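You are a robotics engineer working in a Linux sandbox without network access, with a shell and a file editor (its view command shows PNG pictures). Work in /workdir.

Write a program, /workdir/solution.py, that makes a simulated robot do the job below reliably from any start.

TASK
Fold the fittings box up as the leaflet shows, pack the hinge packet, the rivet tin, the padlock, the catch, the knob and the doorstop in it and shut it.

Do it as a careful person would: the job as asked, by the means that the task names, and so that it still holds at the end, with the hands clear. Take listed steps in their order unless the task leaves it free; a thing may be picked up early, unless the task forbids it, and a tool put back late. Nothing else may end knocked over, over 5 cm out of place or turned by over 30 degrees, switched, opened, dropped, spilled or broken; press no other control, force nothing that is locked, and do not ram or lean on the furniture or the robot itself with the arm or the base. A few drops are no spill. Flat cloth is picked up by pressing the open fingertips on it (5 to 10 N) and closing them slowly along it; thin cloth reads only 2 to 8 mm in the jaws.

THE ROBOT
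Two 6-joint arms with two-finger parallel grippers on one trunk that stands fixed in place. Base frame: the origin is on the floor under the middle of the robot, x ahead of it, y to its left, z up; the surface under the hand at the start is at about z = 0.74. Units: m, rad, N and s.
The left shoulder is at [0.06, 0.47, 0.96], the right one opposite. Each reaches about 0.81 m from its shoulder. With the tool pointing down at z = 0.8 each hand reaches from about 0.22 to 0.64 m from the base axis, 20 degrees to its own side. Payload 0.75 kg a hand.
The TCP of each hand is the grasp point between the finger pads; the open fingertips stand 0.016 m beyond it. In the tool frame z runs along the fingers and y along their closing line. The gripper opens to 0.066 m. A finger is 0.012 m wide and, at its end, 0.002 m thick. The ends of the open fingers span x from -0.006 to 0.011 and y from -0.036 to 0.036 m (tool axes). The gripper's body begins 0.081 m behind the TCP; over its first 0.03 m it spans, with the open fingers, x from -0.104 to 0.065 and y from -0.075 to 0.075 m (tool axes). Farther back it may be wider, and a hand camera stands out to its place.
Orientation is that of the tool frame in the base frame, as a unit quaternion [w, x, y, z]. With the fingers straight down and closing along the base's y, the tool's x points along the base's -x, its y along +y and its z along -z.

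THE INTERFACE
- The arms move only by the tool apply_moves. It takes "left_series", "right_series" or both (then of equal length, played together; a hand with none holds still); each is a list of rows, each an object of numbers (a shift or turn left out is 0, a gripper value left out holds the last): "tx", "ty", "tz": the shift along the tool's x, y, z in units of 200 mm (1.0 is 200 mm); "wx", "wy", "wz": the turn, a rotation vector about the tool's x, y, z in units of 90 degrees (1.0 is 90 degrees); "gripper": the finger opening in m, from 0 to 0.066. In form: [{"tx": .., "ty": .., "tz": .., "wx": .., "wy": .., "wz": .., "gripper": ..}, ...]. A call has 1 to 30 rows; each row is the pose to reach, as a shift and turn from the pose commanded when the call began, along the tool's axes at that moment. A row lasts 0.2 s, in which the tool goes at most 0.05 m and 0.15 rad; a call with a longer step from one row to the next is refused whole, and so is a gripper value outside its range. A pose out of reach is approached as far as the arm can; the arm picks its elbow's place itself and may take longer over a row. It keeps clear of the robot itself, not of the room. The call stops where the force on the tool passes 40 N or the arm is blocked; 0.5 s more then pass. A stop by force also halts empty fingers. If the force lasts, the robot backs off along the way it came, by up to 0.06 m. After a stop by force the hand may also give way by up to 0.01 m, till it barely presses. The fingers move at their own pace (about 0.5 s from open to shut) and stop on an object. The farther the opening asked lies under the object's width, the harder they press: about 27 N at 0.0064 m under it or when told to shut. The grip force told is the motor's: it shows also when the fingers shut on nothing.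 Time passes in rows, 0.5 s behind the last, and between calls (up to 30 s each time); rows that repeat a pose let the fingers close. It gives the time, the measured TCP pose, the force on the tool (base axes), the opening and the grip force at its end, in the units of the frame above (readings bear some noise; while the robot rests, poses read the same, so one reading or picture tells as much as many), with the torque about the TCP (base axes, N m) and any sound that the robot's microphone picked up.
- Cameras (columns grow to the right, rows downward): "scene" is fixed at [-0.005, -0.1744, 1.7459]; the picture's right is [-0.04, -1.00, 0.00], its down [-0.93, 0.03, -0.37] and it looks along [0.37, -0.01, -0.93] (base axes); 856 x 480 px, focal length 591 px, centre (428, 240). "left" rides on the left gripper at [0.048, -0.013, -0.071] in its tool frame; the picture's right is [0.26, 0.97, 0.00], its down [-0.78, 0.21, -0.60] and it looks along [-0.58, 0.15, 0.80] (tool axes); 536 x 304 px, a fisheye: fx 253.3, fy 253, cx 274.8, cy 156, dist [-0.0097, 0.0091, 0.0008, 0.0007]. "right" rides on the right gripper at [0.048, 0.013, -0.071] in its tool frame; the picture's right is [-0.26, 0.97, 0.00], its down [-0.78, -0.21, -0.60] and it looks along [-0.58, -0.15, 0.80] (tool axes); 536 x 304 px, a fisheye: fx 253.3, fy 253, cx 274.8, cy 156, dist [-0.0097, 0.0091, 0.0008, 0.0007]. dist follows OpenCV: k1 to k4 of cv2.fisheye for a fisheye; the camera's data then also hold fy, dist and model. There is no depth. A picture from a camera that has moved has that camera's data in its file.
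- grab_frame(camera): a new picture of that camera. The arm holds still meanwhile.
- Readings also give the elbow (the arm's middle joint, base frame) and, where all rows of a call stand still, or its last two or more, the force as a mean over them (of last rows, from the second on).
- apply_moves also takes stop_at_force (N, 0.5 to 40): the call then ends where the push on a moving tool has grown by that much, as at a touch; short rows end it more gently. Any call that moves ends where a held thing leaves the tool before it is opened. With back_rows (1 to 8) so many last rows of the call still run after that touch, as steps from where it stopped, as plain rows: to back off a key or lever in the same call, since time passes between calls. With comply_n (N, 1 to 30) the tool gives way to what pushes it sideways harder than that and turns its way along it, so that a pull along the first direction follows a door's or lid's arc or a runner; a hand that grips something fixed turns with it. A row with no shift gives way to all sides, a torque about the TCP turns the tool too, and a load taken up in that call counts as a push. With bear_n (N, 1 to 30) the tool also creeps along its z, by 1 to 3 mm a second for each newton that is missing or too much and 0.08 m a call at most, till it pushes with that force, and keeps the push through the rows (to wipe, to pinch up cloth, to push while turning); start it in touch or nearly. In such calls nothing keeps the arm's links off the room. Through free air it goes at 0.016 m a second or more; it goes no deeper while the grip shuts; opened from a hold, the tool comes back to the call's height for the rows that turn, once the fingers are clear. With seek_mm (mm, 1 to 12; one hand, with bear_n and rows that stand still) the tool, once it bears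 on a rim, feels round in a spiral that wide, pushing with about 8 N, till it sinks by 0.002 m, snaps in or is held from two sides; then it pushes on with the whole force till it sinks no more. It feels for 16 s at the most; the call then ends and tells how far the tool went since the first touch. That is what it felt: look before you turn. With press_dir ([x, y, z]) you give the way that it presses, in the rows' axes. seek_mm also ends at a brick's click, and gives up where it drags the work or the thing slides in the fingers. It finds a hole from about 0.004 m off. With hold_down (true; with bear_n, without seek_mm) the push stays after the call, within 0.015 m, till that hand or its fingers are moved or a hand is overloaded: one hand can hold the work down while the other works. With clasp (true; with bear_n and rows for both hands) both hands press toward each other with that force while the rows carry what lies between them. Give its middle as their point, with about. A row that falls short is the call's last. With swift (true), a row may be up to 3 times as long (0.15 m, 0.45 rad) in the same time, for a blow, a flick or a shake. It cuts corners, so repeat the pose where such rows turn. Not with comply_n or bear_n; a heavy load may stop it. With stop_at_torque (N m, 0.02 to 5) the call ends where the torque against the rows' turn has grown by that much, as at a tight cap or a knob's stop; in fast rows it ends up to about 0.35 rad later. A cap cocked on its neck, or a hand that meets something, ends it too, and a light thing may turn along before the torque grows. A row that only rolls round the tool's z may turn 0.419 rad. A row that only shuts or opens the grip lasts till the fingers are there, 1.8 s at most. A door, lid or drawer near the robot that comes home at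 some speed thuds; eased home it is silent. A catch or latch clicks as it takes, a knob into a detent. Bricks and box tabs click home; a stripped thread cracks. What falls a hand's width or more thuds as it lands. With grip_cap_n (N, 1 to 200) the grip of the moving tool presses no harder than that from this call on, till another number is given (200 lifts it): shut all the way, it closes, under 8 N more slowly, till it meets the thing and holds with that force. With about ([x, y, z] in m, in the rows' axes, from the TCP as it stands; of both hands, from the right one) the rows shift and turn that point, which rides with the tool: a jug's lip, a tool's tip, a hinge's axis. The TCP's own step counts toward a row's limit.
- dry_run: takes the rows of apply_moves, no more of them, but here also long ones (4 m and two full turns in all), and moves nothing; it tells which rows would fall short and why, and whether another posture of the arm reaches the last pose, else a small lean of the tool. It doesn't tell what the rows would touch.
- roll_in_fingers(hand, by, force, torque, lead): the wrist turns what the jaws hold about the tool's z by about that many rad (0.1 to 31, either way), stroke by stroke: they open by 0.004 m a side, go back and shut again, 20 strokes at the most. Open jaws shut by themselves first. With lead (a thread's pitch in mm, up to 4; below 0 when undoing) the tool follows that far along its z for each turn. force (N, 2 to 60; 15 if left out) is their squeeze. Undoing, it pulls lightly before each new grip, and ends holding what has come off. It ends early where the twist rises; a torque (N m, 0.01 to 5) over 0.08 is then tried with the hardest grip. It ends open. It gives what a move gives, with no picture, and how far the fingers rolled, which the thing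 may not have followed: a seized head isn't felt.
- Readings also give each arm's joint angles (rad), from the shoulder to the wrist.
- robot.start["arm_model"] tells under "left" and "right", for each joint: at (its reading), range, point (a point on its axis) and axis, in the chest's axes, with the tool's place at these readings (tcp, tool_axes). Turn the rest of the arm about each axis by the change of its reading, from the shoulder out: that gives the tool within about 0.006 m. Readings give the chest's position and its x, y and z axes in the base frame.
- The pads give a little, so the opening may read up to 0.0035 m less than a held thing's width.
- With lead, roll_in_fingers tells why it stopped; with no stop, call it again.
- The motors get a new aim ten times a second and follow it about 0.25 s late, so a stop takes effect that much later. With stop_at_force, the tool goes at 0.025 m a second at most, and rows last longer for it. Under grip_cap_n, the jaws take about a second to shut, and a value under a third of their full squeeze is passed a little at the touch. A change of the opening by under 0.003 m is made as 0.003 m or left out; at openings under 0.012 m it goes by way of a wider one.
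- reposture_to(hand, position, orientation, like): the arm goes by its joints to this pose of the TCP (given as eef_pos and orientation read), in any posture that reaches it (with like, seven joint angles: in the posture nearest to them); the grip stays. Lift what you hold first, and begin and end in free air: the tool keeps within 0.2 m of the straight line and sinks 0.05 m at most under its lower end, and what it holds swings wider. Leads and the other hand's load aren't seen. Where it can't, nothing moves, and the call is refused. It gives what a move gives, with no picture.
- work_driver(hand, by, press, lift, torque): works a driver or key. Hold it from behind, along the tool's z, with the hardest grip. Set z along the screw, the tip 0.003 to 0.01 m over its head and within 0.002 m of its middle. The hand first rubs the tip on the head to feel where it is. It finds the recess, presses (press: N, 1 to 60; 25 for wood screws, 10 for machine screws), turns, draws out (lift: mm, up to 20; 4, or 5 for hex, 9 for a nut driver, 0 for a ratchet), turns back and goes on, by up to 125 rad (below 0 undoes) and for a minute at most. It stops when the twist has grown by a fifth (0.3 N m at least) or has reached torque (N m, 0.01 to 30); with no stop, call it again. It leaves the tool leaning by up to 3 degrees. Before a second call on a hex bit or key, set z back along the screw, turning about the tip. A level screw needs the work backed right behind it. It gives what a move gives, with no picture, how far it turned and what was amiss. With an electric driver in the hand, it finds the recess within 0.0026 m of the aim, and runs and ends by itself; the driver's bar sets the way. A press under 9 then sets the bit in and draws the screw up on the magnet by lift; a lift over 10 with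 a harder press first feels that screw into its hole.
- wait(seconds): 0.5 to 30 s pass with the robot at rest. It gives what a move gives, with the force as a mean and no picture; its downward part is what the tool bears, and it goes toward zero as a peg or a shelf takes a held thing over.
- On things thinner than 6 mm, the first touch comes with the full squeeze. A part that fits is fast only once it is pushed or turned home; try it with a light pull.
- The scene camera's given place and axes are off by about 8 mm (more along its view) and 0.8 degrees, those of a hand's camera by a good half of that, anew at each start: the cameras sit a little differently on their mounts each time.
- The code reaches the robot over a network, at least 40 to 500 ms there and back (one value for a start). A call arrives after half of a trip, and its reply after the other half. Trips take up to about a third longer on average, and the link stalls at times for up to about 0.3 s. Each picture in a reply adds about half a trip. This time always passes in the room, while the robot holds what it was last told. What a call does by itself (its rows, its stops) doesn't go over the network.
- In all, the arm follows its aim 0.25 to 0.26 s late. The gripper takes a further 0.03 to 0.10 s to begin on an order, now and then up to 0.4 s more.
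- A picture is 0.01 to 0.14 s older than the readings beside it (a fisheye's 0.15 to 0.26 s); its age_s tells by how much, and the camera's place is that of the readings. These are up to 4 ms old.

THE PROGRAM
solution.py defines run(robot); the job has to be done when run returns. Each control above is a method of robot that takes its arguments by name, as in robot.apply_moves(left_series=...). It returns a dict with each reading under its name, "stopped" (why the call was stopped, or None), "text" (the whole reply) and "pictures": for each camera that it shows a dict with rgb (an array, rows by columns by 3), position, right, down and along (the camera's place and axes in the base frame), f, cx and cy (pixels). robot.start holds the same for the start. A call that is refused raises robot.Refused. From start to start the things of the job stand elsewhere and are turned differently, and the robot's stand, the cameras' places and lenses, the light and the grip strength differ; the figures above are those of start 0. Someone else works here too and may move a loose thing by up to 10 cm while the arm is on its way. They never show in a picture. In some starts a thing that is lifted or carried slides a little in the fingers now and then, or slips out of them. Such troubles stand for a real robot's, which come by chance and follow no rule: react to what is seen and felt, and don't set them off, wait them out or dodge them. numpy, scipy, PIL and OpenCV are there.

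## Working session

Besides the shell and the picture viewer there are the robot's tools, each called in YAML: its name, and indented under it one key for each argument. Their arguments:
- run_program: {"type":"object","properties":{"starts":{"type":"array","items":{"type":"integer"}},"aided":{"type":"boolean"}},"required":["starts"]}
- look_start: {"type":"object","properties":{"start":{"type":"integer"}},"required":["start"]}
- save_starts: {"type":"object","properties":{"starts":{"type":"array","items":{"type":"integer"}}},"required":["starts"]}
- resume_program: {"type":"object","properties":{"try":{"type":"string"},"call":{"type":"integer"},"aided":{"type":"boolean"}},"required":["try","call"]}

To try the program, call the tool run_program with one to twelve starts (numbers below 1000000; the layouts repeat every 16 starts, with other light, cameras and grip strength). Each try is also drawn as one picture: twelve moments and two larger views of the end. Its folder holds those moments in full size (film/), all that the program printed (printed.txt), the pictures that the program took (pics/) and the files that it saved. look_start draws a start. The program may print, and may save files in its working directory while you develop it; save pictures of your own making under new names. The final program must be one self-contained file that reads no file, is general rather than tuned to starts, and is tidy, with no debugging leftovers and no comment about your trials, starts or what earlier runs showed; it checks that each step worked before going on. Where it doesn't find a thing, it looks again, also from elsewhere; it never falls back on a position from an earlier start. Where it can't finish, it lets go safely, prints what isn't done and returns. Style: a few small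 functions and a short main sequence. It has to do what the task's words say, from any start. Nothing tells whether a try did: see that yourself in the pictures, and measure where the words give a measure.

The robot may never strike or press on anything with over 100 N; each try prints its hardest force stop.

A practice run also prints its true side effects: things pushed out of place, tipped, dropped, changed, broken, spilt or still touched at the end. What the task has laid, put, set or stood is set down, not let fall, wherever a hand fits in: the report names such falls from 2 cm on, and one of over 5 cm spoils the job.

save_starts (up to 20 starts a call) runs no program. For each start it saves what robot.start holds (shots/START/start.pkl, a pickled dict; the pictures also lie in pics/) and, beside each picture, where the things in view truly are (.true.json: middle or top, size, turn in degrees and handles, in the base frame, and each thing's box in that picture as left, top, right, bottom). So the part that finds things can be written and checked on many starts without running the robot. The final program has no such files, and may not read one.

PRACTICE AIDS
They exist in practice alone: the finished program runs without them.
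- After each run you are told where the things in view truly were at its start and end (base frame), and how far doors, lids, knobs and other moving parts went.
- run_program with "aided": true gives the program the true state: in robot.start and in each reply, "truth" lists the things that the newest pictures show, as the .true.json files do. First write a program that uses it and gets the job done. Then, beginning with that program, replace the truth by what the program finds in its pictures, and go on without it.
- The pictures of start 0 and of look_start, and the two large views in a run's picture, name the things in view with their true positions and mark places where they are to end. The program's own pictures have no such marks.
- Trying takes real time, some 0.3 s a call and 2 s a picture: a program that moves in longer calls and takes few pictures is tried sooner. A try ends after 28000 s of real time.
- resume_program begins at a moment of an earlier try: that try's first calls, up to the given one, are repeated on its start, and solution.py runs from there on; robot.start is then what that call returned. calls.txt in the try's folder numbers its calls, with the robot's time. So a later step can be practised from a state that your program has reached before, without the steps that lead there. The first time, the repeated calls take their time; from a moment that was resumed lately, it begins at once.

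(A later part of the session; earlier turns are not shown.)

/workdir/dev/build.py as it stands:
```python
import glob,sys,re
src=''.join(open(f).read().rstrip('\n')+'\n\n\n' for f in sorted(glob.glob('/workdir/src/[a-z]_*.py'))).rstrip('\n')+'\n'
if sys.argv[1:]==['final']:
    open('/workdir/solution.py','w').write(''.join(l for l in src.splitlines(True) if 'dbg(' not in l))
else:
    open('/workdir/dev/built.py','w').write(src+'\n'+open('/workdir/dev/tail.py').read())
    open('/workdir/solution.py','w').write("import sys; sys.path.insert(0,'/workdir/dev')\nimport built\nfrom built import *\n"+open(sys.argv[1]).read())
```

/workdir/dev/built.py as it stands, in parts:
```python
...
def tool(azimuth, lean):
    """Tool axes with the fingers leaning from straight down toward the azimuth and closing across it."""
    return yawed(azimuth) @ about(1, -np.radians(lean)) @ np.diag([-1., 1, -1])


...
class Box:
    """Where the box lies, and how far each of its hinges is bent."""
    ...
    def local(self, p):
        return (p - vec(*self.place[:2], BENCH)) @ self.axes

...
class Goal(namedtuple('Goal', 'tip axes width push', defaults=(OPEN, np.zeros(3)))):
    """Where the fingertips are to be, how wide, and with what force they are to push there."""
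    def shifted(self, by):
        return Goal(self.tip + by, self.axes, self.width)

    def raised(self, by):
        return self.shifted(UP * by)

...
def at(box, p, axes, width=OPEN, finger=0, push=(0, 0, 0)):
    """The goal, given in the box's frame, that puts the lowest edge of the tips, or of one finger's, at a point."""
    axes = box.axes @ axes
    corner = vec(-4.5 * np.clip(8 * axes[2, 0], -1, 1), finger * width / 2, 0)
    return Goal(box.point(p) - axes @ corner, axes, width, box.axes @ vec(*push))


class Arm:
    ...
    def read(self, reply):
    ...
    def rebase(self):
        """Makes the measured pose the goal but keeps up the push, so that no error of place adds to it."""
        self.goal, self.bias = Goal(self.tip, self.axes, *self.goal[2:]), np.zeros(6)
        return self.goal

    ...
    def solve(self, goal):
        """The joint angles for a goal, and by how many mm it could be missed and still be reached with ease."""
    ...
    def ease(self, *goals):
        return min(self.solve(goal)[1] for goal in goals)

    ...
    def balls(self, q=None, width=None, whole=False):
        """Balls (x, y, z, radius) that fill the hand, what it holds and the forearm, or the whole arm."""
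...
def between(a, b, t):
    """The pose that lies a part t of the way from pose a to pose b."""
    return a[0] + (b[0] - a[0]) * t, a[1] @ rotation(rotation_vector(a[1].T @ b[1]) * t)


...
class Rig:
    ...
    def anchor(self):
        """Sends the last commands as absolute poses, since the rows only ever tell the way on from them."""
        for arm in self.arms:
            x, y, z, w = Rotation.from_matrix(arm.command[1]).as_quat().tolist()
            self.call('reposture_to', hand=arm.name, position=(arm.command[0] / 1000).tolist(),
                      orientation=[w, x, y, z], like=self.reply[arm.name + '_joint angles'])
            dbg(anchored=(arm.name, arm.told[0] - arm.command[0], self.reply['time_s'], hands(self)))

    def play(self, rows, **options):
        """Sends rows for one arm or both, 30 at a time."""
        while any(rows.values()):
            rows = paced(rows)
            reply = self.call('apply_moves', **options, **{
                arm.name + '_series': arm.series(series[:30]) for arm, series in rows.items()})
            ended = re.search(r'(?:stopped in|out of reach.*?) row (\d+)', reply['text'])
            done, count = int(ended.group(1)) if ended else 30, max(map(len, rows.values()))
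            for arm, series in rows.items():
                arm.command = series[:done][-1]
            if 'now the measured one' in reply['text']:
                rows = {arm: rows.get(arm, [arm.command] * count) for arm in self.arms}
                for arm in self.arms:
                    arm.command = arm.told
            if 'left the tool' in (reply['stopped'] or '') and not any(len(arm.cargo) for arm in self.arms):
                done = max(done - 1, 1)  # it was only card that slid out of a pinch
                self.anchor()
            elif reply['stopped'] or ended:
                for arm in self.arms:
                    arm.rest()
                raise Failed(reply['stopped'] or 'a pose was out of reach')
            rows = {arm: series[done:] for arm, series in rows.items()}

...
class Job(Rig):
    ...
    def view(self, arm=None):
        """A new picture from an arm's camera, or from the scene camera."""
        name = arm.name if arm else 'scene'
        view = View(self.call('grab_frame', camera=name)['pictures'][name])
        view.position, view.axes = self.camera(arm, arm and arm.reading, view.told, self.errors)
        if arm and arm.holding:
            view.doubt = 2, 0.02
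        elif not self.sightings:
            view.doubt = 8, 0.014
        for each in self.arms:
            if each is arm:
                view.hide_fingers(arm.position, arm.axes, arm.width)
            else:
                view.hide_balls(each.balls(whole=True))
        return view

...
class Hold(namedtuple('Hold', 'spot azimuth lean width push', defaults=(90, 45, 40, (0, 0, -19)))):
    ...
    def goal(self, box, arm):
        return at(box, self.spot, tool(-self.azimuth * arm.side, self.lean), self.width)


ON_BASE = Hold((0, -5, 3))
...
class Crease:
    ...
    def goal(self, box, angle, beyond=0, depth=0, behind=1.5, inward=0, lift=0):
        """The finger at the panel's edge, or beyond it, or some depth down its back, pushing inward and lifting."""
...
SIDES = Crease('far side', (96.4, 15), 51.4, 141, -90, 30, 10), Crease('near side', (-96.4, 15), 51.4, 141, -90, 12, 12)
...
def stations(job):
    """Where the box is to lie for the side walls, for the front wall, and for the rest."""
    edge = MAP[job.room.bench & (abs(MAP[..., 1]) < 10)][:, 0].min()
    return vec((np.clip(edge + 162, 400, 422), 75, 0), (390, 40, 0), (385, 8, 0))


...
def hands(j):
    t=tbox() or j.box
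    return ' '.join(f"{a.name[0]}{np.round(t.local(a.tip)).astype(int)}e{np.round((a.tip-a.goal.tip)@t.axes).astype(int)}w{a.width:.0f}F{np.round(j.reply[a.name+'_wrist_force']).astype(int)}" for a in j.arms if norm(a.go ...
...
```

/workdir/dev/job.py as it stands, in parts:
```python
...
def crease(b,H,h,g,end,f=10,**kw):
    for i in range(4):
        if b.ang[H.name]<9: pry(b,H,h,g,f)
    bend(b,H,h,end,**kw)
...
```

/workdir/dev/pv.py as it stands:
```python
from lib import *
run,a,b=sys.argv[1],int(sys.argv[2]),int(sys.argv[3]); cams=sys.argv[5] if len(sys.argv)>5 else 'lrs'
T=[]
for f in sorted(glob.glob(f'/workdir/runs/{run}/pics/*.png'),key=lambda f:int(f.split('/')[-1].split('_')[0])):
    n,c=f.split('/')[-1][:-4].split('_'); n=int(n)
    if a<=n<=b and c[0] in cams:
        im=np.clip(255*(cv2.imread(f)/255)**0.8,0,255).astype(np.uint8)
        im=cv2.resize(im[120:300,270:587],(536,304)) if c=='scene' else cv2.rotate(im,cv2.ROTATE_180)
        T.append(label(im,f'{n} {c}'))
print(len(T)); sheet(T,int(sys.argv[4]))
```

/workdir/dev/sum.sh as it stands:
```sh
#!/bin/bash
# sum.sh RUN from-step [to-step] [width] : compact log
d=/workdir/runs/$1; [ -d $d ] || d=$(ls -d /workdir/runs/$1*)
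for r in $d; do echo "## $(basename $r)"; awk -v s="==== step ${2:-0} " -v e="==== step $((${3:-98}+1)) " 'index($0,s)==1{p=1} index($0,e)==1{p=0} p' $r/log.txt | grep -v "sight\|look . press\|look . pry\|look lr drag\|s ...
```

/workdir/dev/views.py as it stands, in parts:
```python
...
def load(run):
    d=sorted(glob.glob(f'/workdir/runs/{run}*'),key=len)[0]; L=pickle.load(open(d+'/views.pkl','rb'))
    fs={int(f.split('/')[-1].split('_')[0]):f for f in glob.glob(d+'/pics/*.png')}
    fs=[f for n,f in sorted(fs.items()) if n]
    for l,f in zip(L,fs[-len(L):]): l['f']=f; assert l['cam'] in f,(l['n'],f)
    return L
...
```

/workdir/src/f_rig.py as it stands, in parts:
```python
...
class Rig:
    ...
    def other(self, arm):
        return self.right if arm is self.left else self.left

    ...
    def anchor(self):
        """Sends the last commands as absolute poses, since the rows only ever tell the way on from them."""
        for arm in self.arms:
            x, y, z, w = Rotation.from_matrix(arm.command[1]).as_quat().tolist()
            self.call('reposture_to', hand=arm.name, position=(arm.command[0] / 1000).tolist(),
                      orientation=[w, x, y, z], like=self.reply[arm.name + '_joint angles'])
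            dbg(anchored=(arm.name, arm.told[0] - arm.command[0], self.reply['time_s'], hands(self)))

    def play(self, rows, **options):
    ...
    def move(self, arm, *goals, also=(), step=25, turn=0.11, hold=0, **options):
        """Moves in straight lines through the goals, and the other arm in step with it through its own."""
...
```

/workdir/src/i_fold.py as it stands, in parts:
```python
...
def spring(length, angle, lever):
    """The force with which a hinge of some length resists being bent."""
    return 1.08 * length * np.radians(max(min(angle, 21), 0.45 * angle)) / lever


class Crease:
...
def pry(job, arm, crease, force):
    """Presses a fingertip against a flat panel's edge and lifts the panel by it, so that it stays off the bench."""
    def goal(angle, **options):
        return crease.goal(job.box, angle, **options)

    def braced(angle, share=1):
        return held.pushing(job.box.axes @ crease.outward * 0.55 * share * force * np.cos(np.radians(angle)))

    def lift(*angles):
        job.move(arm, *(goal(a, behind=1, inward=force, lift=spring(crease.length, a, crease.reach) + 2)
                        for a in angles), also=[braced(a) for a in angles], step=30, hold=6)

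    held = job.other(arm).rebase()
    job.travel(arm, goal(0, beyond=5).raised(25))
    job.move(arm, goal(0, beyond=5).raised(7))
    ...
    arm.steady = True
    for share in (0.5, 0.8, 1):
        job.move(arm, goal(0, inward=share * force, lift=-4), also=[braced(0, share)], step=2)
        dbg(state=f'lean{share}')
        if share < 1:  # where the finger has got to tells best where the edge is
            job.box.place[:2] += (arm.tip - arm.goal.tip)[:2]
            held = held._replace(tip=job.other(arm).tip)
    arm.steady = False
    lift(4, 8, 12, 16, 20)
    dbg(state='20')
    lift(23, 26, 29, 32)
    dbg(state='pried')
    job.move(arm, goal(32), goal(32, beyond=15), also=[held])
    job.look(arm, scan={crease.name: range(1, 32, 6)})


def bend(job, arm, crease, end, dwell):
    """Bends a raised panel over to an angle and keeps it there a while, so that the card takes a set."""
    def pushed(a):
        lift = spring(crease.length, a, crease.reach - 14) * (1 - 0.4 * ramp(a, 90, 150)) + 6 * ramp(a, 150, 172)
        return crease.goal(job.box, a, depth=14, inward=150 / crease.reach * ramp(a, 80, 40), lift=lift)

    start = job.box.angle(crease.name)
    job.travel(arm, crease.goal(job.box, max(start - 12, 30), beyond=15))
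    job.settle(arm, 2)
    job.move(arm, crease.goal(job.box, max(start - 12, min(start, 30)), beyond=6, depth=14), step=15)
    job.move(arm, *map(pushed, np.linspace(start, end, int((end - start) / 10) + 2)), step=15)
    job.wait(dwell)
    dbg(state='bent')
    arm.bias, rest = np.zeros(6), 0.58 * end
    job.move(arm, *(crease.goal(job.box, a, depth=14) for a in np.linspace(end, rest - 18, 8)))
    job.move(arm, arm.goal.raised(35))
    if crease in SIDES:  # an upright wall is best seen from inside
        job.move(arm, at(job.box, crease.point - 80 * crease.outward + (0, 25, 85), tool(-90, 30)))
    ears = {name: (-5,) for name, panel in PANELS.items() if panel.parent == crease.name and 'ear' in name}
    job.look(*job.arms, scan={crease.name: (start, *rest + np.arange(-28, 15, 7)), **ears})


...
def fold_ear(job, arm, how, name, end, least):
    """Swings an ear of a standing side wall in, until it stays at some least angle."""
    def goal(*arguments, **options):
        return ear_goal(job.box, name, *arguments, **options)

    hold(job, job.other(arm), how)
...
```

```bash
cd /workdir; awk '/==== step 2 /{p=1} /==== step 3/{p=0} p' runs/089_start76/log.txt | grep -v "lean\|state 20" | cut -c1-220 | head -24; cd dev; cat > t30.py <<'E'
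from views import *
import built
job,n,truth=pickle.load(open('/workdir/runs/090_start76/ck2.pkl','rb'))
job.box=Box(*stations(job)[0],{'far side':82,'near side':76})
L,R=job.arms
g=ON_BASE.goal(job.box,R); R.joints=R.solve(g)[0]; R.width=40
others=R.balls(whole=True)
def cl(goal):
    b=L.balls(L.solve(goal)[0],goal.width); d=norm(b[:,None,:3]-others[:,:3],axis=2)-b[:,None,3]-others[:,3]
    i,j=np.unravel_index(d.argmin(),d.shape); return round(d.min()),int(i),int(j)
c=SIDES[1]
print('look',cl(at(job.box, c.point - 80 * c.outward + (0, 25, 85), tool(-90, 30))))
for a in (0,30,50,66,76,100,120,148):
    print(a,cl(c.goal(job.box,a,beyond=15)),cl(c.goal(job.box,a,depth=14)),cl(c.goal(job.box,a,depth=14).raised(35)))
c=SIDES[0]
print('look',cl(at(job.box, c.point - 80 * c.outward + (0, 25, 85), tool(-90, 30))))
for a in (0,30,50,66,76,100,120,157):
    print(a,cl(c.goal(job.box,a,beyond=15)),cl(c.goal(job.box,a,depth=14)),cl(c.goal(job.box,a,depth=14).raised(35)))
print(np.round(job.box.local(others[:17,:3])))
E
python3 t30.py
```

```text
==== step 2 call 61 t131 cpu20 00:35 the side walls
64 t141 look r press 0.60 [423  67  -2] [-3.3  1.5  0.2]
73 t153 look l pry 0.57 [423  65  -1] [-1.7  0.3  0.6]
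79 t164 state pried [423  66   0] fs=39 l[102  17  37]e[-5  3  3]w66F[26 -8 -1] r[-4  0  6]e[-2  1  0]w41F[-6  0 25]
82 t165 look l pry 0.55 [421  65  -1] [-1.7 -0.6 -0.6] fs=14/15
86 t178 state bent [422  66   0] fs=140 ffe=-12 fbe=-11 l[52 14 33]e[2 4 6]w31F[12 -5  6] r[-4  0  6]e[-3  0  0]w40F[ 3  6 20]
92 t185 look lr bend 0.53 [419  66   0] [-3.3 -0.1 -0.1] fs=80/82 ffe=-5/-0 fbe=0/-0
98 t192 look l pry 0.61 [419  65  -1] [-2.7 -1.2 -0.7]
104 t202 state pried [421  60   0] fs=82 ns=34 l[-108   14   32]e[ 3 -3  0]w66F[-15   2  -3] r[-7  0  6]e[-1 -3  0]w38F[14 10 19]
107 t203 look l pry 0.64 [417  60  -1] [-3.6  0.1 -0.9] ns=13/12
111 t216 state bent [422  60   0] fs=82 ns=143 nfe=-19 nbe=-19 l[-54  11  31]e[ 3 -1  1]w30F[-6  9 11] r[-7 -1  6]e[ 0 -4  0]w40F[ 4  4 23]
   route 115 left 21 10 [-23, -15]
   !! 115 stopped in row 8 (left hand): the force on the tool passed its limit at 40 N (the readings are from after the stop) (hand on the other arm); the commanded pose is now the measured one
115 t222 FAILED stopped in row 8 (left hand): the force on the tool passed its limit at 40 N (the readings are from after the stop) (hand on the other arm); the commanded pose is now the measured one ['fold_sides:1822', 
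125 t245 item catch [ 649 -185  740  330] 0.53 [ 283. -499.    0.  -70.]
125 t245 item doorstop [ 440 -417  740    0] 0.13 [ 139. -679.    0.    0.]
125 t245 item padlock [ 574 -272  740   17] 0.44 [ 0.2 -0.3  0.   4. ]
125 t245 item knob None 0.00 None
125 t245 look S review 0.57 [450  37  -4] [-3.1  0.3 -0.3] nfe=0/-6 nbe=0/-6
134 t268 look S inspect 0.54 [450  37  -4] [-2.8 -0.1 -0.4] ns=83/84 nfe=0/-6 nbe=0/-6
137 t281 look l press 0.49 [450  38  -5] [-2.5  0.7 -0.8] nfe=0/-6 nbe=0/-6
142 t289 look r press 0.49 [451  39  -4] [-2.2  1.5 -0.4] nfe=0/-6 nbe=0/-6
148 t296 state dragged [429  73   0] fs=82 ns=83 nfe=-6 nbe=-6 l[-11 107   2]e[-4  5 -2]w50F[ 9 -8  3] r[  -7 -195    3]e[ 0 -1 -1]w50F[-3 -8 12]
153 t299 look lr drag 0.49 [426  73  -1] [-4.4  1.5  0.4] fs=76/82 ns=77/83 nfe=0/-6 nbe=0/-6
look (32, 12, 12)
0 (42, 3, 3) (33, 3, 3) (34, 11, 12)
30 (40, 11, 12) (30, 11, 12) (30, 3, 12)
50 (28, 3, 12) (21, 11, 12) (18, 3, 12)
66 (20, 3, 12) (19, 3, 12) (14, 3, 12)
76 (16, 3, 12) (14, 3, 12) (12, 3, 12)
100 (10, 3, 12) (14, 3, 12) (13, 2, 12)
120 (5, 3, 12) (20, 3, 12) (15, 3, 12)
148 (5, 3, 12) (15, 0, 2) (15, 3, 12)
look (32, 12, 12)
0 (54, 6, 6) (43, 6, 6) (43, 4, 7)
30 (49, 4, 7) (38, 4, 6) (40, 4, 7)
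50 (40, 4, 7) (30, 4, 6) (33, 7, 12)
66 (33, 7, 12) (28, 4, 6) (28, 7, 12)
76 (29, 7, 12) (27, 4, 7) (25, 6, 12)
100 (20, 6, 12) (28, 4, 7) (21, 6, 12)
120 (20, 7, 12) (26, 4, 6) (27, 6, 12)
157 (16, 0, 5) (15, 4, 6) (28, 4, 7)
[[ -21.   -3.   13.]
 [ -24.  -12.   21.]
 [ -28.  -24.   33.]
 [ -32.  -47.   56.]
 [  21.   -3.   13.]
 [  24.  -12.   21.]
 [  28.  -24.   33.]
 [  32.  -47.   56.]
 [  55.  -79.   88.]
 [  20.  -79.   88.]
 [ -20.  -79.   88.]
 [ -55.  -79.   88.]
 [   0.  -27.  147.]
 [   0.  -54.  127.]
 [   0. -104.   42.]
 [   0. -107.  116.]
 [   0. -132.  141.]]
```

```bash
cd /workdir; awk '{print $1,$2,$4}' runs/091_start1012/calls.txt | sed 's/apply_moves/m/; s/grab_frame/G/; s/reposture_to/R/' | sed -n 90,215p | tr '\n' ';'; ls runs/091_start1012/pics | sed -n 20,70p | tr '\n' ' '; dev/sum.sh 092_start1012 2 2 200 | grep -v lean0
```

```text
90 194.6 m;91 195.0 G;92 196.5 m;93 198.1 m;94 199.2 m;95 202.7 m;96 204.3 m;97 205.6 m;98 206.0 G;99 206.7 G;100 212.6 m;101 217.7 m;102 218.8 R;103 220.0 R;104 220.4 G;105 223.0 G;106 231.2 m;107 232.7 m;108 233.1 G;109 241.0 m;110 243.3 m;111 243.8 G;112 248.3 m;113 248.7 G;114 257.1 m;115 259.3 m;116 259.7 G;117 268.2 m;118 270.1 m;119 277.1 m;120 278.6 m;121 279.1 G;122 287.5 m;123 289.9 m;124 290.3 G;125 294.7 m;126 295.1 G;127 303.4 m;128 305.6 m;129 306.0 G;130 314.3 m;131 316.4 m;132 317.5 R;133 318.6 R;134 319.0 G;135 327.7 m;136 328.1 G;137 329.8 m;138 331.7 m;139 332.9 m;140 338.7 m;141 340.0 m;142 341.1 m;143 342.4 m;144 343.5 m;145 344.0 G;146 346.2 m;147 347.5 m;148 349.1 m;149 350.5 m;150 353.6 m;151 356.5 m;152 358.0 m;153 358.4 G;154 360.3 m;155 361.5 m;156 362.6 m;157 364.2 m;158 368.4 m;159 375.2 wait;160 377.9 m;161 379.2 m;162 380.9 m;163 381.4 G;164 382.0 G;165 388.2 m;166 389.3 m;167 390.5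 m;168 391.6 m;169 392.0 G;170 394.2 m;171 395.5 m;172 396.9 m;173 398.2 m;174 401.3 m;175 404.3 m;176 406.1 m;177 406.5 G;178 408.4 m;179 409.6 m;180 410.7 m;181 411.9 m;182 413.0 m;183 413.4 G;184 415.6 m;185 416.9 m;186 418.3 m;187 419.6 m;188 422.7 m;189 425.6 m;190 427.3 m;191 427.7 G;192 429.7 m;193 430.8 m;194 431.9 m;195 433.2 m;196 436.8 m;197 443.7 wait;198 446.2 m;199 447.5 m;200 449.6 m;201 451.3 m;202 453.4 m;203 455.1 m;204 457.1 m;205 462.2 m;206 468.4 m;207 469.5 R;208 470.7 R;209 471.1 G;210 479.1 m;211 479.5 G;212 483.3 m;213 483.7 G;214 488.9 m;215 493.2 m;025_right.png 028_right.json 028_right.png 031_right.json 031_right.png 034_right.json 034_right.png 039_scene.json 039_scene.png 045_right.json 045_right.png 066_left.json 066_left.png 072_left.json 072_left.png 076_left.json 076_left.png 095_left.json 095_left.png 110_left.json 110_left.png 116_right.json 116_right.png 124_left.json 124_left.png 125_right.json 125_right.png 131_scene.json 131_scene.png 132_scene.json 132_scene.png 135_left.json 135_left.png 139_left.json 139_left.png 141_left.json 141_left.png 145_left.json 145_left.png 151_right.json 151_right.png 154_right.json 154_right.png 157_right.json 157_right.png 160_right.json 160_right.png 166_scene.json 166_scene.png 168_right.json 168_right.png ## 092_start1012
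==== step 2 call 127 t314 cpu34 03:37 the side walls
 force 142 left [ 32. -12. 1.] pry
142 t346 state lean1 [419 64 2] l[118 17 7]e[-2 2 0]w66F[ 32 -12 1] r[3 3 6]e[-1 1 0]w41F[-6 2 24]
144 t352 state pried [419 64 2] fs=12 l[74 -7 35]e[-39 -23 0]w66F[ 5 -4 -1] r[2 3 6]e[-1 0 0]w40F[-1 5 23]
154 t372 state bent [418 63 2] fs=142 ffe=-16 fbe=-16 l[60 16 32]e[4 2 6]w30F[10 -3 8] r[2 3 6]e[-3 0 0]w40F[ 0 4 23]
160 t378 look lr bend 0.52 [422 66 2] [4. 2.8 0.4] fs=82/84 ffe=-7/-3 fbe=-3/-3
 route 161 left 21 4 [16, 17]
 force 167 right [21. 20. 19.] pry
168 t395 state lean1 [416 60 2] fs=84 ffe=-3 fbe=-3 l[-110 14 6]e[0 0 1]w66F[-21 10 18] r[-2 0 5]e[-2 -2 0]w38F[21 18 18]
170 t401 state pried [419 58 2] fs=83 ns=5 ffe=-3 fbe=-3 l[-65 33 35]e[41 16 2]w64F[ 1 -1 -6] r[-3 0 5]e[-1 -4 0]w38F[12 9 21]
 force 183 right [22. 17. 19.] pry
183 t417 state lean1 [417 54 2] fs=83 ns=5 ffe=-3 fbe=-3 l[-109 16 6]e[ 0 -1 1]w66F[-20 7 22] r[-9 -2 5]e[-4 -2 0]w38F[22 17 19]
185 t423 state pried [419 52 1] fs=83 ns=71 ffe=-3 fbe=-3 l[-74 28 36]e[31 11 4]w64F[-5 -1 -4] r[-10 -2 5]e[-3 -5 0]w38F[14 10 23]
193 t441 state bent [419 52 1] fs=83 ns=145 ffe=-3 nfe=-25 fbe=-3 nbe=-25 l[-44 13 34]e[2 0 4]w30F[-9 12 12] r[-9 -2 6]e[-1 -5 0]w40F[-1 -1 25]
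199 t447 look lr bend 0.47 [424 54 2] [4.7 2. 0.9] ns=86/86 nfe=-5/-11 nbe=-5/-11
```

```bash
cd /workdir/dev; cat > t30.py <<'E'
from views import *
import built
job,n,truth=pickle.load(open('/workdir/runs/092_start1012/ck2.pkl','rb'))
job.box=Box(*stations(job)[0],{'far side':82,'near side':76})
L,R=job.arms
g=ON_BASE.goal(job.box,R); R.joints=R.solve(g)[0]; R.width=40
others=R.balls(whole=True)
def cl(goal):
    b=L.balls(L.solve(goal)[0],goal.width); d=norm(b[:,None,:3]-others[:,:3],axis=2)-b[:,None,3]-others[:,3]
    i,j=np.unravel_index(d.argmin(),d.shape); return round(d.min()),int(i),int(j)
for c in SIDES:
  for a in (c.goal(job.box,68,depth=14).raised(35),c.goal(job.box,68,depth=14).shifted((0,20,35))):
    for dv in (25,45):
        b=at(job.box, c.point - 80 * c.outward + (0, dv, 85), tool(-90, 30))
        print(c.name,dv,[cl(Goal(*between(a,b,t)))[0] for t in np.linspace(0,1,9)],L.ease(b))
E
python3 t30.py; python3 pv.py 091_start1012 240 275 4 2>&1 | tail -3; ls ../runs/091_start1012/pics/*.png | sed 's/.*\///' | sed -n 28,48p | tr '\n' ' '
```

```text
far side 25 [27, 24, 22, 22, 23, 25, 28, 32, 32] 144.81498144071168
far side 45 [27, 26, 27, 29, 32, 37, 42, 42, 44] 155.5398945831348
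far side 25 [44, 40, 36, 34, 32, 32, 33, 34, 32] 144.81498144071168
far side 45 [44, 42, 41, 41, 42, 44, 45, 44, 44] 155.5398945831348
near side 25 [13, 10, 9, 10, 13, 18, 24, 29, 32] 171.44886405954293
near side 45 [13, 12, 14, 18, 23, 30, 35, 38, 44] 175.05194679546787
near side 25 [28, 25, 23, 22, 23, 25, 29, 30, 32] 171.44886405954293
near side 45 [28, 27, 27, 29, 33, 37, 37, 40, 44] 175.05194679546787
9
141_left.png 145_left.png 151_right.png 154_right.png 157_right.png 160_right.png 166_scene.png 168_right.png 178_left.png 187_left.png 198_left.png 199_right.png 204_left.png 213_left.png 219_left.png 228_left.png 248_scene.png 250_left.png 252_left.png 255_right.png 258_right.png 
```

```bash
cd /workdir; python3 - <<'E'
def sub(f,a,b):
    s=open(f).read(); assert s.count(a)==1,(f,a,s.count(a)); open(f,'w').write(s.replace(a,b))
sub('src/i_fold.py',"""    job.move(arm, arm.goal.raised(35))
    if crease in SIDES:  # an upright wall is best seen from inside
        job.move(arm, at(job.box, crease.point - 80 * crease.outward + (0, 25, 85), tool(-90, 30)))
""","""    if crease in SIDES:  # an upright wall is best seen from inside; the way there keeps wide of the other hand
        job.move(arm, arm.goal.shifted(job.box.axes @ (0, 20, 35)),
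                 at(job.box, crease.point - 80 * crease.outward + (0, 42, 85), tool(-90, 30)))
    else:
        job.move(arm, arm.goal.raised(35))
""")
sub('src/i_fold.py',"""    def lift(*angles):
        job.move(arm, *(goal(a, behind=1, inward=force, lift=spring(crease.length, a, crease.reach) + 2)
                        for a in angles), also=[braced(a) for a in angles], step=30, hold=6)

    held = job.other(arm).rebase()
""","""    def lifted(angle):
        return goal(angle, -crease.reach * angle / 440, behind=1, inward=force,
                    lift=spring(crease.length, angle, crease.reach) + 2)

    held, angles = job.other(arm).rebase(), np.linspace(4, 32, 5)
""")
sub('src/i_fold.py',"""    lift(4, 8, 12, 16, 20)
    dbg(state='20')
    lift(23, 26, 29, 32)
""","""    job.move(arm, *map(lifted, angles), also=[*map(braced, angles)], step=30, hold=6)
""")
sub('src/i_fold.py',"""    def goal(angle, **options):
        return crease.goal(job.box, angle, **options)
""","""    def goal(*arguments, **options):
        return crease.goal(job.box, *arguments, **options)
""")
sub('src/f_rig.py',"""            dbg(anchored=(arm.name, arm.told[0] - arm.command[0], self.reply['time_s'], hands(self)))
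""","")
E
cat src/h_carry.py
```

```text
# ---------------------------------------------------------------- carrying fittings

Plan = namedtuple('Plan', 'value worth arm take put place', defaults=[None] * 4)  # worth: of the taking alone


def grasp(name, place, turn, lean, play, tilt=0):
    """The open fingers round a fitting, turned against its length, leaning along and tilted across the jaws."""
    axes, width = tool(place[3] + turn, lean), FITTINGS[name].width + play
    tip = place[:3] + UP * (6 + 0.3 * abs(tilt)) - 4.5 * axes[:, 0] + 6 * axes[:, 2] * (1, 1, 0)
    return Goal(tip, rotation(yawed(place[3] + turn)[:, 0] * np.radians(tilt)) @ axes, width)


def plan(job, name, targets):
    """The way to take a fitting and put it on one of some targets that leaves the most room and reach to spare."""
    fitting, tree = FITTINGS[name], cKDTree(job.obstacles(but=name))

    def spare(arm, goal):
        ease = arm.ease(goal, goal.backed(45))
        if ease < 0:
            return -np.inf
        balls = np.vstack([arm.balls(arm.solve(end)[0], goal.width) for end in (goal, goal.backed(25))])
        room = (tree.query(balls[:, :3])[0] - balls[:, 3] - 10 * (balls[:, 3] > 20)).min()
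        return min(ease, room + 6, 3 * room + 28, headroom(balls)[balls[:, 3] > 20].min() - 10, 12)

    chosen = Plan(-np.inf, -np.inf)
    for arm, lean in product(job.arms, range(0, 57, 8)):
        takes = [(spare(arm, goal) - abs(tilt) / 3 + 0.7 * (play - 24), turn, goal)
                 for turn, play in product(range(0, 360, 180 if fitting.turns else 10), (24, 12))
                 for tilt in ((0, -10, 10, -20, 20) if fitting.turns else (0,))
                 for goal in [grasp(name, job.places[name], turn, lean, play, tilt)]]
        for worth, turn, take in sorted(takes, key=lambda option: -option[0])[:4 if fitting.turns else 8]:
            for place, cost in targets if worth > -70 else ():
                put = grasp(name, place, turn * bool(fitting.turns), lean, 9)
                value = worth - lean / 8 - cost - norm(rotation_vector(take.axes.T @ put.axes))
                if value + 12 > chosen.value and (room := spare(arm, put)) > max(-26, chosen.value - value):
                    chosen = Plan(value + room, worth, arm, take, put, place)
                    dbg(parts=(worth, room, lean))
    dbg(plan=(name, chosen.worth, chosen.arm and chosen))
    return chosen


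def sweep(job, name):
    """Looks for a fitting with the hands' cameras."""
    least = 0.45
    for arm, y in product(job.arms, (130, 300, 470)):
        if least < 0.7 and (goal := viewpoint(job, arm, 0, 0, 0, vec(430, y * arm.side, BENCH + 40))):
            job.travel(arm, goal)
            place, score = job.room.find(name, job.view(arm))
            dbg(item=(name, place, score))
            if score > least:
                job.places[name], least = place, score
    job.solids = job.room.solids(job.places)


def approach(job, name, targets):
    """Hovers over a fitting until the hand's camera has seen it where it is to be taken. Gives the plan."""
    searches = cycle((lambda: survey(job), lambda: sweep(job, name)))
    for _ in range(8):
        if name not in job.places:
            next(searches)()
            continue
        chosen = plan(job, name, targets)
        arm, expected = chosen.arm, job.places[name]
        if not arm:
            raise Failed(f'the {name} is out of reach')
        job.travel(arm, chosen.take.backed(45))
        job.settle(arm)
        view = job.room.crop(job.view(arm), placed(footprint(name), expected))
        job.places[name], score = locate(view, name, expected)
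        change = job.places[name] - expected
        dbg(item=(name, job.places[name], score))
        if score < 0.5:
            del job.places[name]
        elif norm(change[:2]) < 6 and abs(np.sin(np.radians(change[3]))) < 0.12:
            return chosen._replace(take=chosen.take.shifted(change[:3]))
    raise Failed(f'the {name} was not found')


def check_grip(arm, name):
    if not 10 < arm.width < FITTINGS[name].width + 7:
        raise Failed(f'the {name} is not in the fingers')


def set_down(job, arm, name, put):
    """Lifts the gripped fitting, takes it over a place, lowers it there and lets go of it."""
    arm.goal = arm.goal.opened(0)
    job.move(arm, arm.goal.raised(40), step=15)
    check_grip(arm, name)
    job.travel(arm, put.raised(65).opened(0))
    job.settle(arm, 2)
    check_grip(arm, name)
    job.move(arm, put.raised(8).opened(0), step=15)
    job.settle(arm, 2)
    job.move(arm, put.raised(-1).opened(0), step=4)
    check_grip(arm, name)
    arm.cargo = arm.cargo[:0]
    job.grip(arm, max(arm.width + 9, put.width))
    job.move(arm, arm.goal.raised(25), arm.goal.raised(65), step=15)


def carry(job, name, targets):
    """Picks a fitting up and sets it down on one of some targets. If that goes wrong, it puts it back."""
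    *_, arm, take, put, place = approach(job, name, targets)
    job.move(arm, take.backed(20), take, step=12)
    job.settle(arm)
    job.grip(arm, 0, 6)
    dbg(held=(name, arm.width))
    check_grip(arm, name)
    body = placed(FITTINGS[name].shape * 0.75, job.places.pop(name))
    arm.cargo = np.c_[(body - arm.position) @ arm.axes, np.full(len(body), 8)]
    try:
        set_down(job, arm, name, put)
    except Failed:
        if len(arm.cargo) and arm.width > 10:
            set_down(job, arm, name, take)
        raise
    finally:
        arm.cargo = arm.cargo[:0]
        job.places[name] = vec(*arm.tip[:2], *place[2:])
    job.places[name] = place


def bare_spots(job, name, keep_free, near):
    """Targets on bare bench for a fitting, each with a cost that grows with its distance from a point."""
    free = job.room.bare & ~keep_free & ~grown(cells(job.obstacles(but=name)), 5)
    room = cv2.distanceTransform(np.uint8(free), cv2.DIST_L2, 5) * CELL - norm(footprint(name)[:, :2], axis=1).max()
    cost = norm(MAP - near, axis=2) / 25 - np.minimum(room, 20) / 4 + np.where(room < 4, 1000, 0)
    spots = []
    while len(spots) < 14 and cost.min() < 500:
        spots.append((MAP.reshape(-1, 3)[cost.argmin()], cost.min()))
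        cost[norm(MAP - spots[-1][0], axis=2) < 45] = 1000
    return [(vec(*spot, yaw), cost - spots[0][1]) for spot, cost in spots for yaw in range(0, 360, 45)]


def clear_way(job, places):
    """Moves the fittings that lie where the box will be slid, on its way to some places, aside."""
    way = [job.box.place, *places]
    steps = np.vstack([np.linspace(a, b, 12) for a, b in zip(way, way[1:])])
    finger = Box(*places[-1]).point(vec(*product((-20, 0, 20), (-320, -335), [0])))  # where one goes under the flap
    swept = grown(cells(np.vstack([finger, *(Box(*place, job.box.angles).surface() for place in steps)])), 25)
    for name in FITTINGS:
        if name in job.places and (cells(placed(footprint(name), job.places[name])) & swept).any():
            carry(job, name, bare_spots(job, name, grown(swept, 8), job.places[name][:3]))


def pack(job, name):
    """Puts a fitting on its spot in the box, by way of a nearer place on the bench if the hand needs that."""
    def spots():
        return [(vec(*job.box.point((*FITTINGS[name].spot, 3)), job.box.place[2] + turn), 0) for turn in (90, -90)]

    if name in job.places:
        near = vec(400, 330 * np.sign(job.places[name][1]), BENCH)
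        stops = bare_spots(job, name, grown(cells(job.box.surface()), 50), near)
        if plan(job, name, stops).worth > plan(job, name, spots()).worth + 12:
            carry(job, name, stops)
    carry(job, name, spots())
    job.stowed.add(name)
```

```bash
cd /workdir; cat src/e_find.py
```

```text
# ---------------------------------------------------------------- finding things

CELL = 2.5
MAP = np.stack(np.meshgrid(np.arange(130, 800, CELL), np.arange(-720, 720, CELL), BENCH, indexing='ij'), -1)[:, :, 0]
Fitting = namedtuple('Fitting', 'shape width grip turns spot')


def block(length, width, low, high):
    return vec(*product((-length / 2, length / 2), (-width / 2, width / 2), (low, high)))


def disc(diameter, *heights):
    return vec(*((diameter / 2 * np.cos(a), diameter / 2 * np.sin(a), z) for a in np.arange(16) * np.pi / 8
                 for z in heights))


SHACKLE, RIDGE = block(24, 24, 5, 11) + (27, 0, 0), block(46, 18, 3, 16)
# Each fitting's corners, its width and what the jaws read across it, the turn after which it looks the same again
# (0 if round), and its spot in the box.
FITTINGS = {
    'hinge packet': Fitting(block(79, 25, 0, 20), 25, 24, 180, (-52, -20)),
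    'rivet tin': Fitting(disc(39, 0, 20), 39, 38, 0, (52, -33)),
    'padlock': Fitting(block(30, 34, 0, 16), 34, 33, 360, (-2, -25)),
    'catch': Fitting(np.vstack([block(46, 28, 0, 3), RIDGE]), 28, 18, 180, (52, 22)),
    'knob': Fitting(np.vstack([disc(20, 0), disc(30, 15, 21), disc(22, 24)]), 30, 26, 0, (-52, 41)),
    'doorstop': Fitting(np.vstack([disc(34, 0), disc(29, 22)]), 34, 29, 0, (-2, 37))}


def placed(shape, place):
    """A shape's points when it stands at (x, y, z, yaw)."""
    return shape @ yawed(place[3]).T + place[:3]


def grown(mask, by):
    return cv2.distanceTransform(np.uint8(~mask), cv2.DIST_L2, 5) <= by / CELL


def footprint(name):
    """Points that fill a fitting."""
    shape = np.vstack([FITTINGS[name].shape] + [SHACKLE] * (name == 'padlock'))
    corners = shape[::1 + len(shape) // 9]
    return np.vstack([shape * t + corner * (1 - t) for corner in corners for t in (0.15, 0.3, 0.5, 1)])


def cell(points):
    return np.round((points[:, :2] - MAP[0, 0, :2]) / CELL).astype(int)


def cells(points):
    """The map's cells that points lie over."""
    mask, (i, j) = np.zeros(MAP.shape[:2], bool), cell(points).T
    keep = (i >= 0) & (i < mask.shape[0]) & (j >= 0) & (j < mask.shape[1])
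    mask[i[keep], j[keep]] = True
    return mask


def covered(view, points):
    """The map's cells that a surface, given by its points, hides in a view."""
    return ~grown(~grown(cells(view.on_level(view.pixels(points), BENCH)), 9), 9)


def search_box(view, box, hinges):
    """Finds the box anywhere on the bench, by its card being brighter and more tan than what surrounds it."""
    pixels = view.pixels(MAP)
    card, seen = view.sample(view.bright + 3 * np.minimum(view.tan, 0.7), pixels), view.shows(pixels)
    card = np.where(seen, np.clip(card - np.median(card[seen]), -0.5, 0.9), 0.2).astype(np.float32)
    guesses = []
    for yaw in box.place[2] + np.arange(-60, 60, 4) if box.angle('front') else range(-180, 180, 4):
        trial = Box(450, 0, yaw, box.angles)
        shape = covered(view, trial.surface())
        rim = grown(shape, 25) & ~shape
        left, top, width, height = cv2.boundingRect(np.uint8(rim))
        pattern = np.float32(shape / shape.sum() - rim / rim.sum())[top:top + height, left:left + width]
        match = cv2.matchTemplate(cv2.copyMakeBorder(card, 40, 40, 40, 40, cv2.BORDER_CONSTANT), pattern, cv2.TM_CCORR)
        _, score, _, (column, row) = cv2.minMaxLoc(match)
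        trial.place[:2] += (vec(row - top, column - left) - 40) * CELL
        guesses.append((score, trial))
    guesses = [guess for _, guess in sorted(guesses, key=lambda g: -g[0])[:6]]
    return best(fit_box(guess, [view], 12, hinges, (8, 5, 3, 1.5, 1)) for guess in guesses)


def tints(colour):
    """How much each pixel looks like each fitting, from its colour against the bench's."""
    light, yellow, red = np.moveaxis(colour + np.float32((0, 0.22, 0.13)), -1, 0)
    grey = ramp(np.hypot(yellow, 1.5 * red), 0.23, 0.11)
    return {'hinge packet': ramp(yellow, -0.08, -0.2),
            'rivet tin': ramp(red, -0.03, -0.11) * ramp(abs(yellow - 0.07), 0.22, 0.14),
            'padlock': ramp(yellow - 2.6 * red, 0.15, 0.35) * ramp(yellow + 0.6 * light, 0.38, 0.52),
            'catch': grey * ramp(light, 0.05, 0.25),
            'knob': ramp(red, 0.5, 0.75),
            'doorstop': grey * ramp(light, -0.1, -0.25),
            'steel': grey}


def locate(view, name, place):
    """Fits a fitting's shape to a picture near a place. Gives the place and how well it fits, up to 1."""
    fitting = FITTINGS[name]
    ring = view.pixels(placed(np.vstack([disc(size, 0) for size in (60, 80, 100, 120)]), place))
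    if view.shows(ring).sum() < 10:
        return place, 0
    colours = view.sample(view.colour, ring)[view.shows(ring)]
    woody = colours[:, 2] >= np.percentile(colours[:, 2], 30)
    left, top, width, height = cv2.boundingRect(np.int32(np.clip(ring, 0, vec(*view.free.shape[::-1]) - 1)))
    window = np.s_[top:top + height, left:left + width]
    tint, seen = tints(view.colour[window] - np.median(colours[woody], 0)), view.free[window] > 0
    own = np.maximum(tint[name], tint['catch'] * 0.8) if name in ('hinge packet', 'rivet tin') else tint[name]

    def area(shape, place):
        return cv2.fillConvexPoly(np.zeros(seen.shape, np.uint8), view.hull(placed(shape, place)) - (left, top), 1) > 0

    def shaded(place):
        return area(RIDGE, place) & ~area(RIDGE[1::2], place) if name == 'catch' else ~seen

    def overlap(place):
        body, dim = area(fitting.shape, place) & seen, shaded(place)
        total = (own - 0.45)[body & ~dim].sum() + 0.25 * own[body & dim].sum()
        return total + (tint['steel'][area(SHACKLE, place) & seen].sum() if name == 'padlock' else 0)

    for step in (8, 8, 4, 4, 2, 2, 1, 1, 0.5):
        place = max((place + vec(x, y, 0, 0) * step for x, y in product((0, -1, 1), repeat=2)), key=overlap)
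        turns = range(0, fitting.turns, 15) if step > 2 else vec(0, -2, 2) * step
        if fitting.turns:
            place = max((place + vec(0, 0, 0, turn) for turn in turns), key=overlap)
    whole = area(fitting.shape, place)
    body, rim = whole & seen, area(fitting.shape + 9 * unit(fitting.shape * (1, 1, 0)), place) & ~whole & seen
    if body.sum() < 0.5 * cv2.contourArea(view.hull(placed(fitting.shape, place))) or not rim.any():
        return place, 0
    body &= ~shaded(place)
    return place, min(own[body].mean(), 2.5 * tint[name][body].mean()) - 1.5 * max(own[rim].mean() - 0.1, 0)


def opened(mask, by):
    """A mask without its parts that are narrower than twice some length."""
    return grown(~grown(~mask, by), by)


def around(image):
    """The mean of a map between 25 and 50 mm from each cell."""
    outer, inner = (cv2.blur(np.float32(image), (size, size)) for size in (41, 21))
    return (41 ** 2 * outer - 21 ** 2 * inner) / (41 ** 2 - 21 ** 2)


def find_boards(white):
    """Points on each leaflet's board and stand. A board leans back by 30 degrees from its lower edge."""
    count, sheets = cv2.connectedComponents(np.uint8(grown(~grown(~grown(white, 3), 7), 11)))
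    nearest = vec(-np.inf, *(MAP[sheets == k][:, 0].min() for k in range(1, count)))
    lower = np.uint8(MAP[..., 0] < nearest[sheets] + 140)  # higher up, one board may hide the gap to the next
    for outline in map(cv2.convexHull, cv2.findContours(lower, cv2.RETR_EXTERNAL, cv2.CHAIN_APPROX_NONE)[0]):
        if cv2.contourArea(outline) * CELL ** 2 < 8000:
            continue
        corners = MAP[tuple(cv2.approxPolyDP(outline, 2, True)[:, 0, ::-1].T)]
        edges = [(a, b) for a, b in zip(corners, np.roll(corners, -1, 0)) if abs(unit(b - a)[1]) > 0.9]
        a, b = min(edges, key=lambda edge: (edge[0] + edge[1])[0] - norm(edge[1] - edge[0]) / 2, default=corners[:2])
        a, b = sorted((a, b), key=lambda end: abs(end[1]))
        along = unit(b - a)
        back = np.cross(along, UP) * np.sign(along[1])
        span = (corners - a)[(corners - a) @ back < 15] @ along
        foot = a + np.outer(span.min() + np.linspace(-5, max(np.ptp(span), 418) + 5, 54), along)
        yield from (foot + back * d + UP * 1.73 * d for d in range(0, 155, 4))
        yield from (foot[[0, -1]] + back * d + UP * z for d in range(0, 200, 8) for z in range(0, int(1.7 * d), 8))


class Room:
    """The bench as a picture shows it: where it is bare, the leaflets' boards and the clutter of other things."""

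    def __init__(self, view, box):
        pixels, card = view.pixels(MAP), covered(view, box.surface())
        colour, seen = view.sample(view.colour, pixels), view.shows(pixels)
        self.view, self.wood = view, np.median(colour[grown(card, 60) & ~grown(card, 12) & seen], 0)
        light, yellow, red = cv2.split(cv2.GaussianBlur(colour, (0, 0), 1.2) - self.wood)
        white = seen & (MAP[..., 0] > 450) & (light > 0.1) & (np.hypot(yellow + 0.2, 2 * red + 0.24) < 0.12)
        self.boards = np.vstack([MAP[-1, -1], *find_boards(white)])
        self.hidden = ~seen | covered(view, self.boards)
        plain = (np.hypot(*np.gradient(light)) < 0.045) & (np.hypot(yellow, 2 * red) < 0.13)
        _, patches, sizes, _ = cv2.connectedComponentsWithStats(np.uint8(opened(plain & ~self.hidden & ~card, 12)))
        self.bare = (patches > 0) & (sizes[patches, cv2.CC_STAT_AREA] * CELL ** 2 > 8000)
        outline = cv2.convexHull(np.argwhere(self.bare)[:, ::-1])
        self.bench = cv2.fillConvexPoly(np.zeros(seen.shape, np.uint8), outline, 1) > 0
        self.clutter = opened(~(plain | grown(card | self.hidden, 10) | grown(~self.bench, 8)), 4)

    def solids(self, places):
        """Points on the boards and on all clutter but the fittings at these places."""
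        fittings = [covered(self.view, placed(footprint(name), place)) for name, place in places.items()]
        others = opened(self.clutter & ~grown(np.any([self.clutter & False, *fittings], 0), 12), 5)
        feet = MAP[::3, ::3][others[::3, ::3]]
        points = np.vstack([feet + UP * z for z in (8, 22, 36, 50)] + [self.boards[:1]])
        behind = self.view.on_level(self.view.pixels(points), BENCH)
        return np.vstack([self.boards, points[View.sample(np.uint8(others), cell(behind)[:, ::-1]) > 0]])

    def crop(self, view, but):
        """Hides all that a view shows beside the bench, but for a thing given by its points."""
        points = view.on_level(np.indices(view.free.shape[::-1]).T.reshape(-1, 2), BENCH)
        spots = np.clip(cell(points)[:, ::-1], -9, 9999).reshape(*view.free.shape, 2)
        bench = view.sample(np.uint8(grown(self.bench, 8)), spots, cv2.INTER_NEAREST)
        view.free &= cv2.dilate(cv2.fillConvexPoly(bench, view.hull(but), 1), np.ones((15, 15)))
        return view

    def find(self, name, view):
        """Searches a view of the bench for a fitting. Gives its place and how well it fits."""
        pixels = view.pixels(MAP + UP * 15)
        colour, hidden = view.sample(view.colour, pixels), ~view.shows(pixels) | covered(view, self.boards)
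        colour -= self.wood if view is self.view else np.median(colour[self.bare & ~hidden], 0)
        colour[..., 0] -= cv2.medianBlur(np.uint8(np.clip(colour[..., 0] * 80 + 128, 0, 255)), 41) / 80 - 1.6
        tint = tints(colour)[name] * ~hidden
        crowd = around(np.maximum(self.clutter, 0.5 * (~self.bench | self.hidden)))
        hope = (cv2.GaussianBlur(tint, (0, 0), 4) - around(tint)) * (1 - crowd) * grown(self.bench, 25)
        found = [(None, 0)]
        for _ in range(4):
            peak = np.unravel_index(hope.argmax(), hope.shape)
            if hope[peak] > 0.1:
                place, score = locate(view, name, vec(*MAP[peak], 0))
                found.append((place, score * (1 - crowd[peak])))
            hope[grown(cells(MAP[peak][None]), 35)] = 0
        dbg(found=found[1:])
        return max(found, key=lambda pair: pair[1])
```

```bash
cd /workdir; rm -rf dev/src_099; cp -r src dev/src_099; python3 dev/build.py dev/m1.py; cat solution.py
```

```text
import sys; sys.path.insert(0,'/workdir/dev')
import built
from built import *
def run(robot): devrun(robot,99,tries=3)
```

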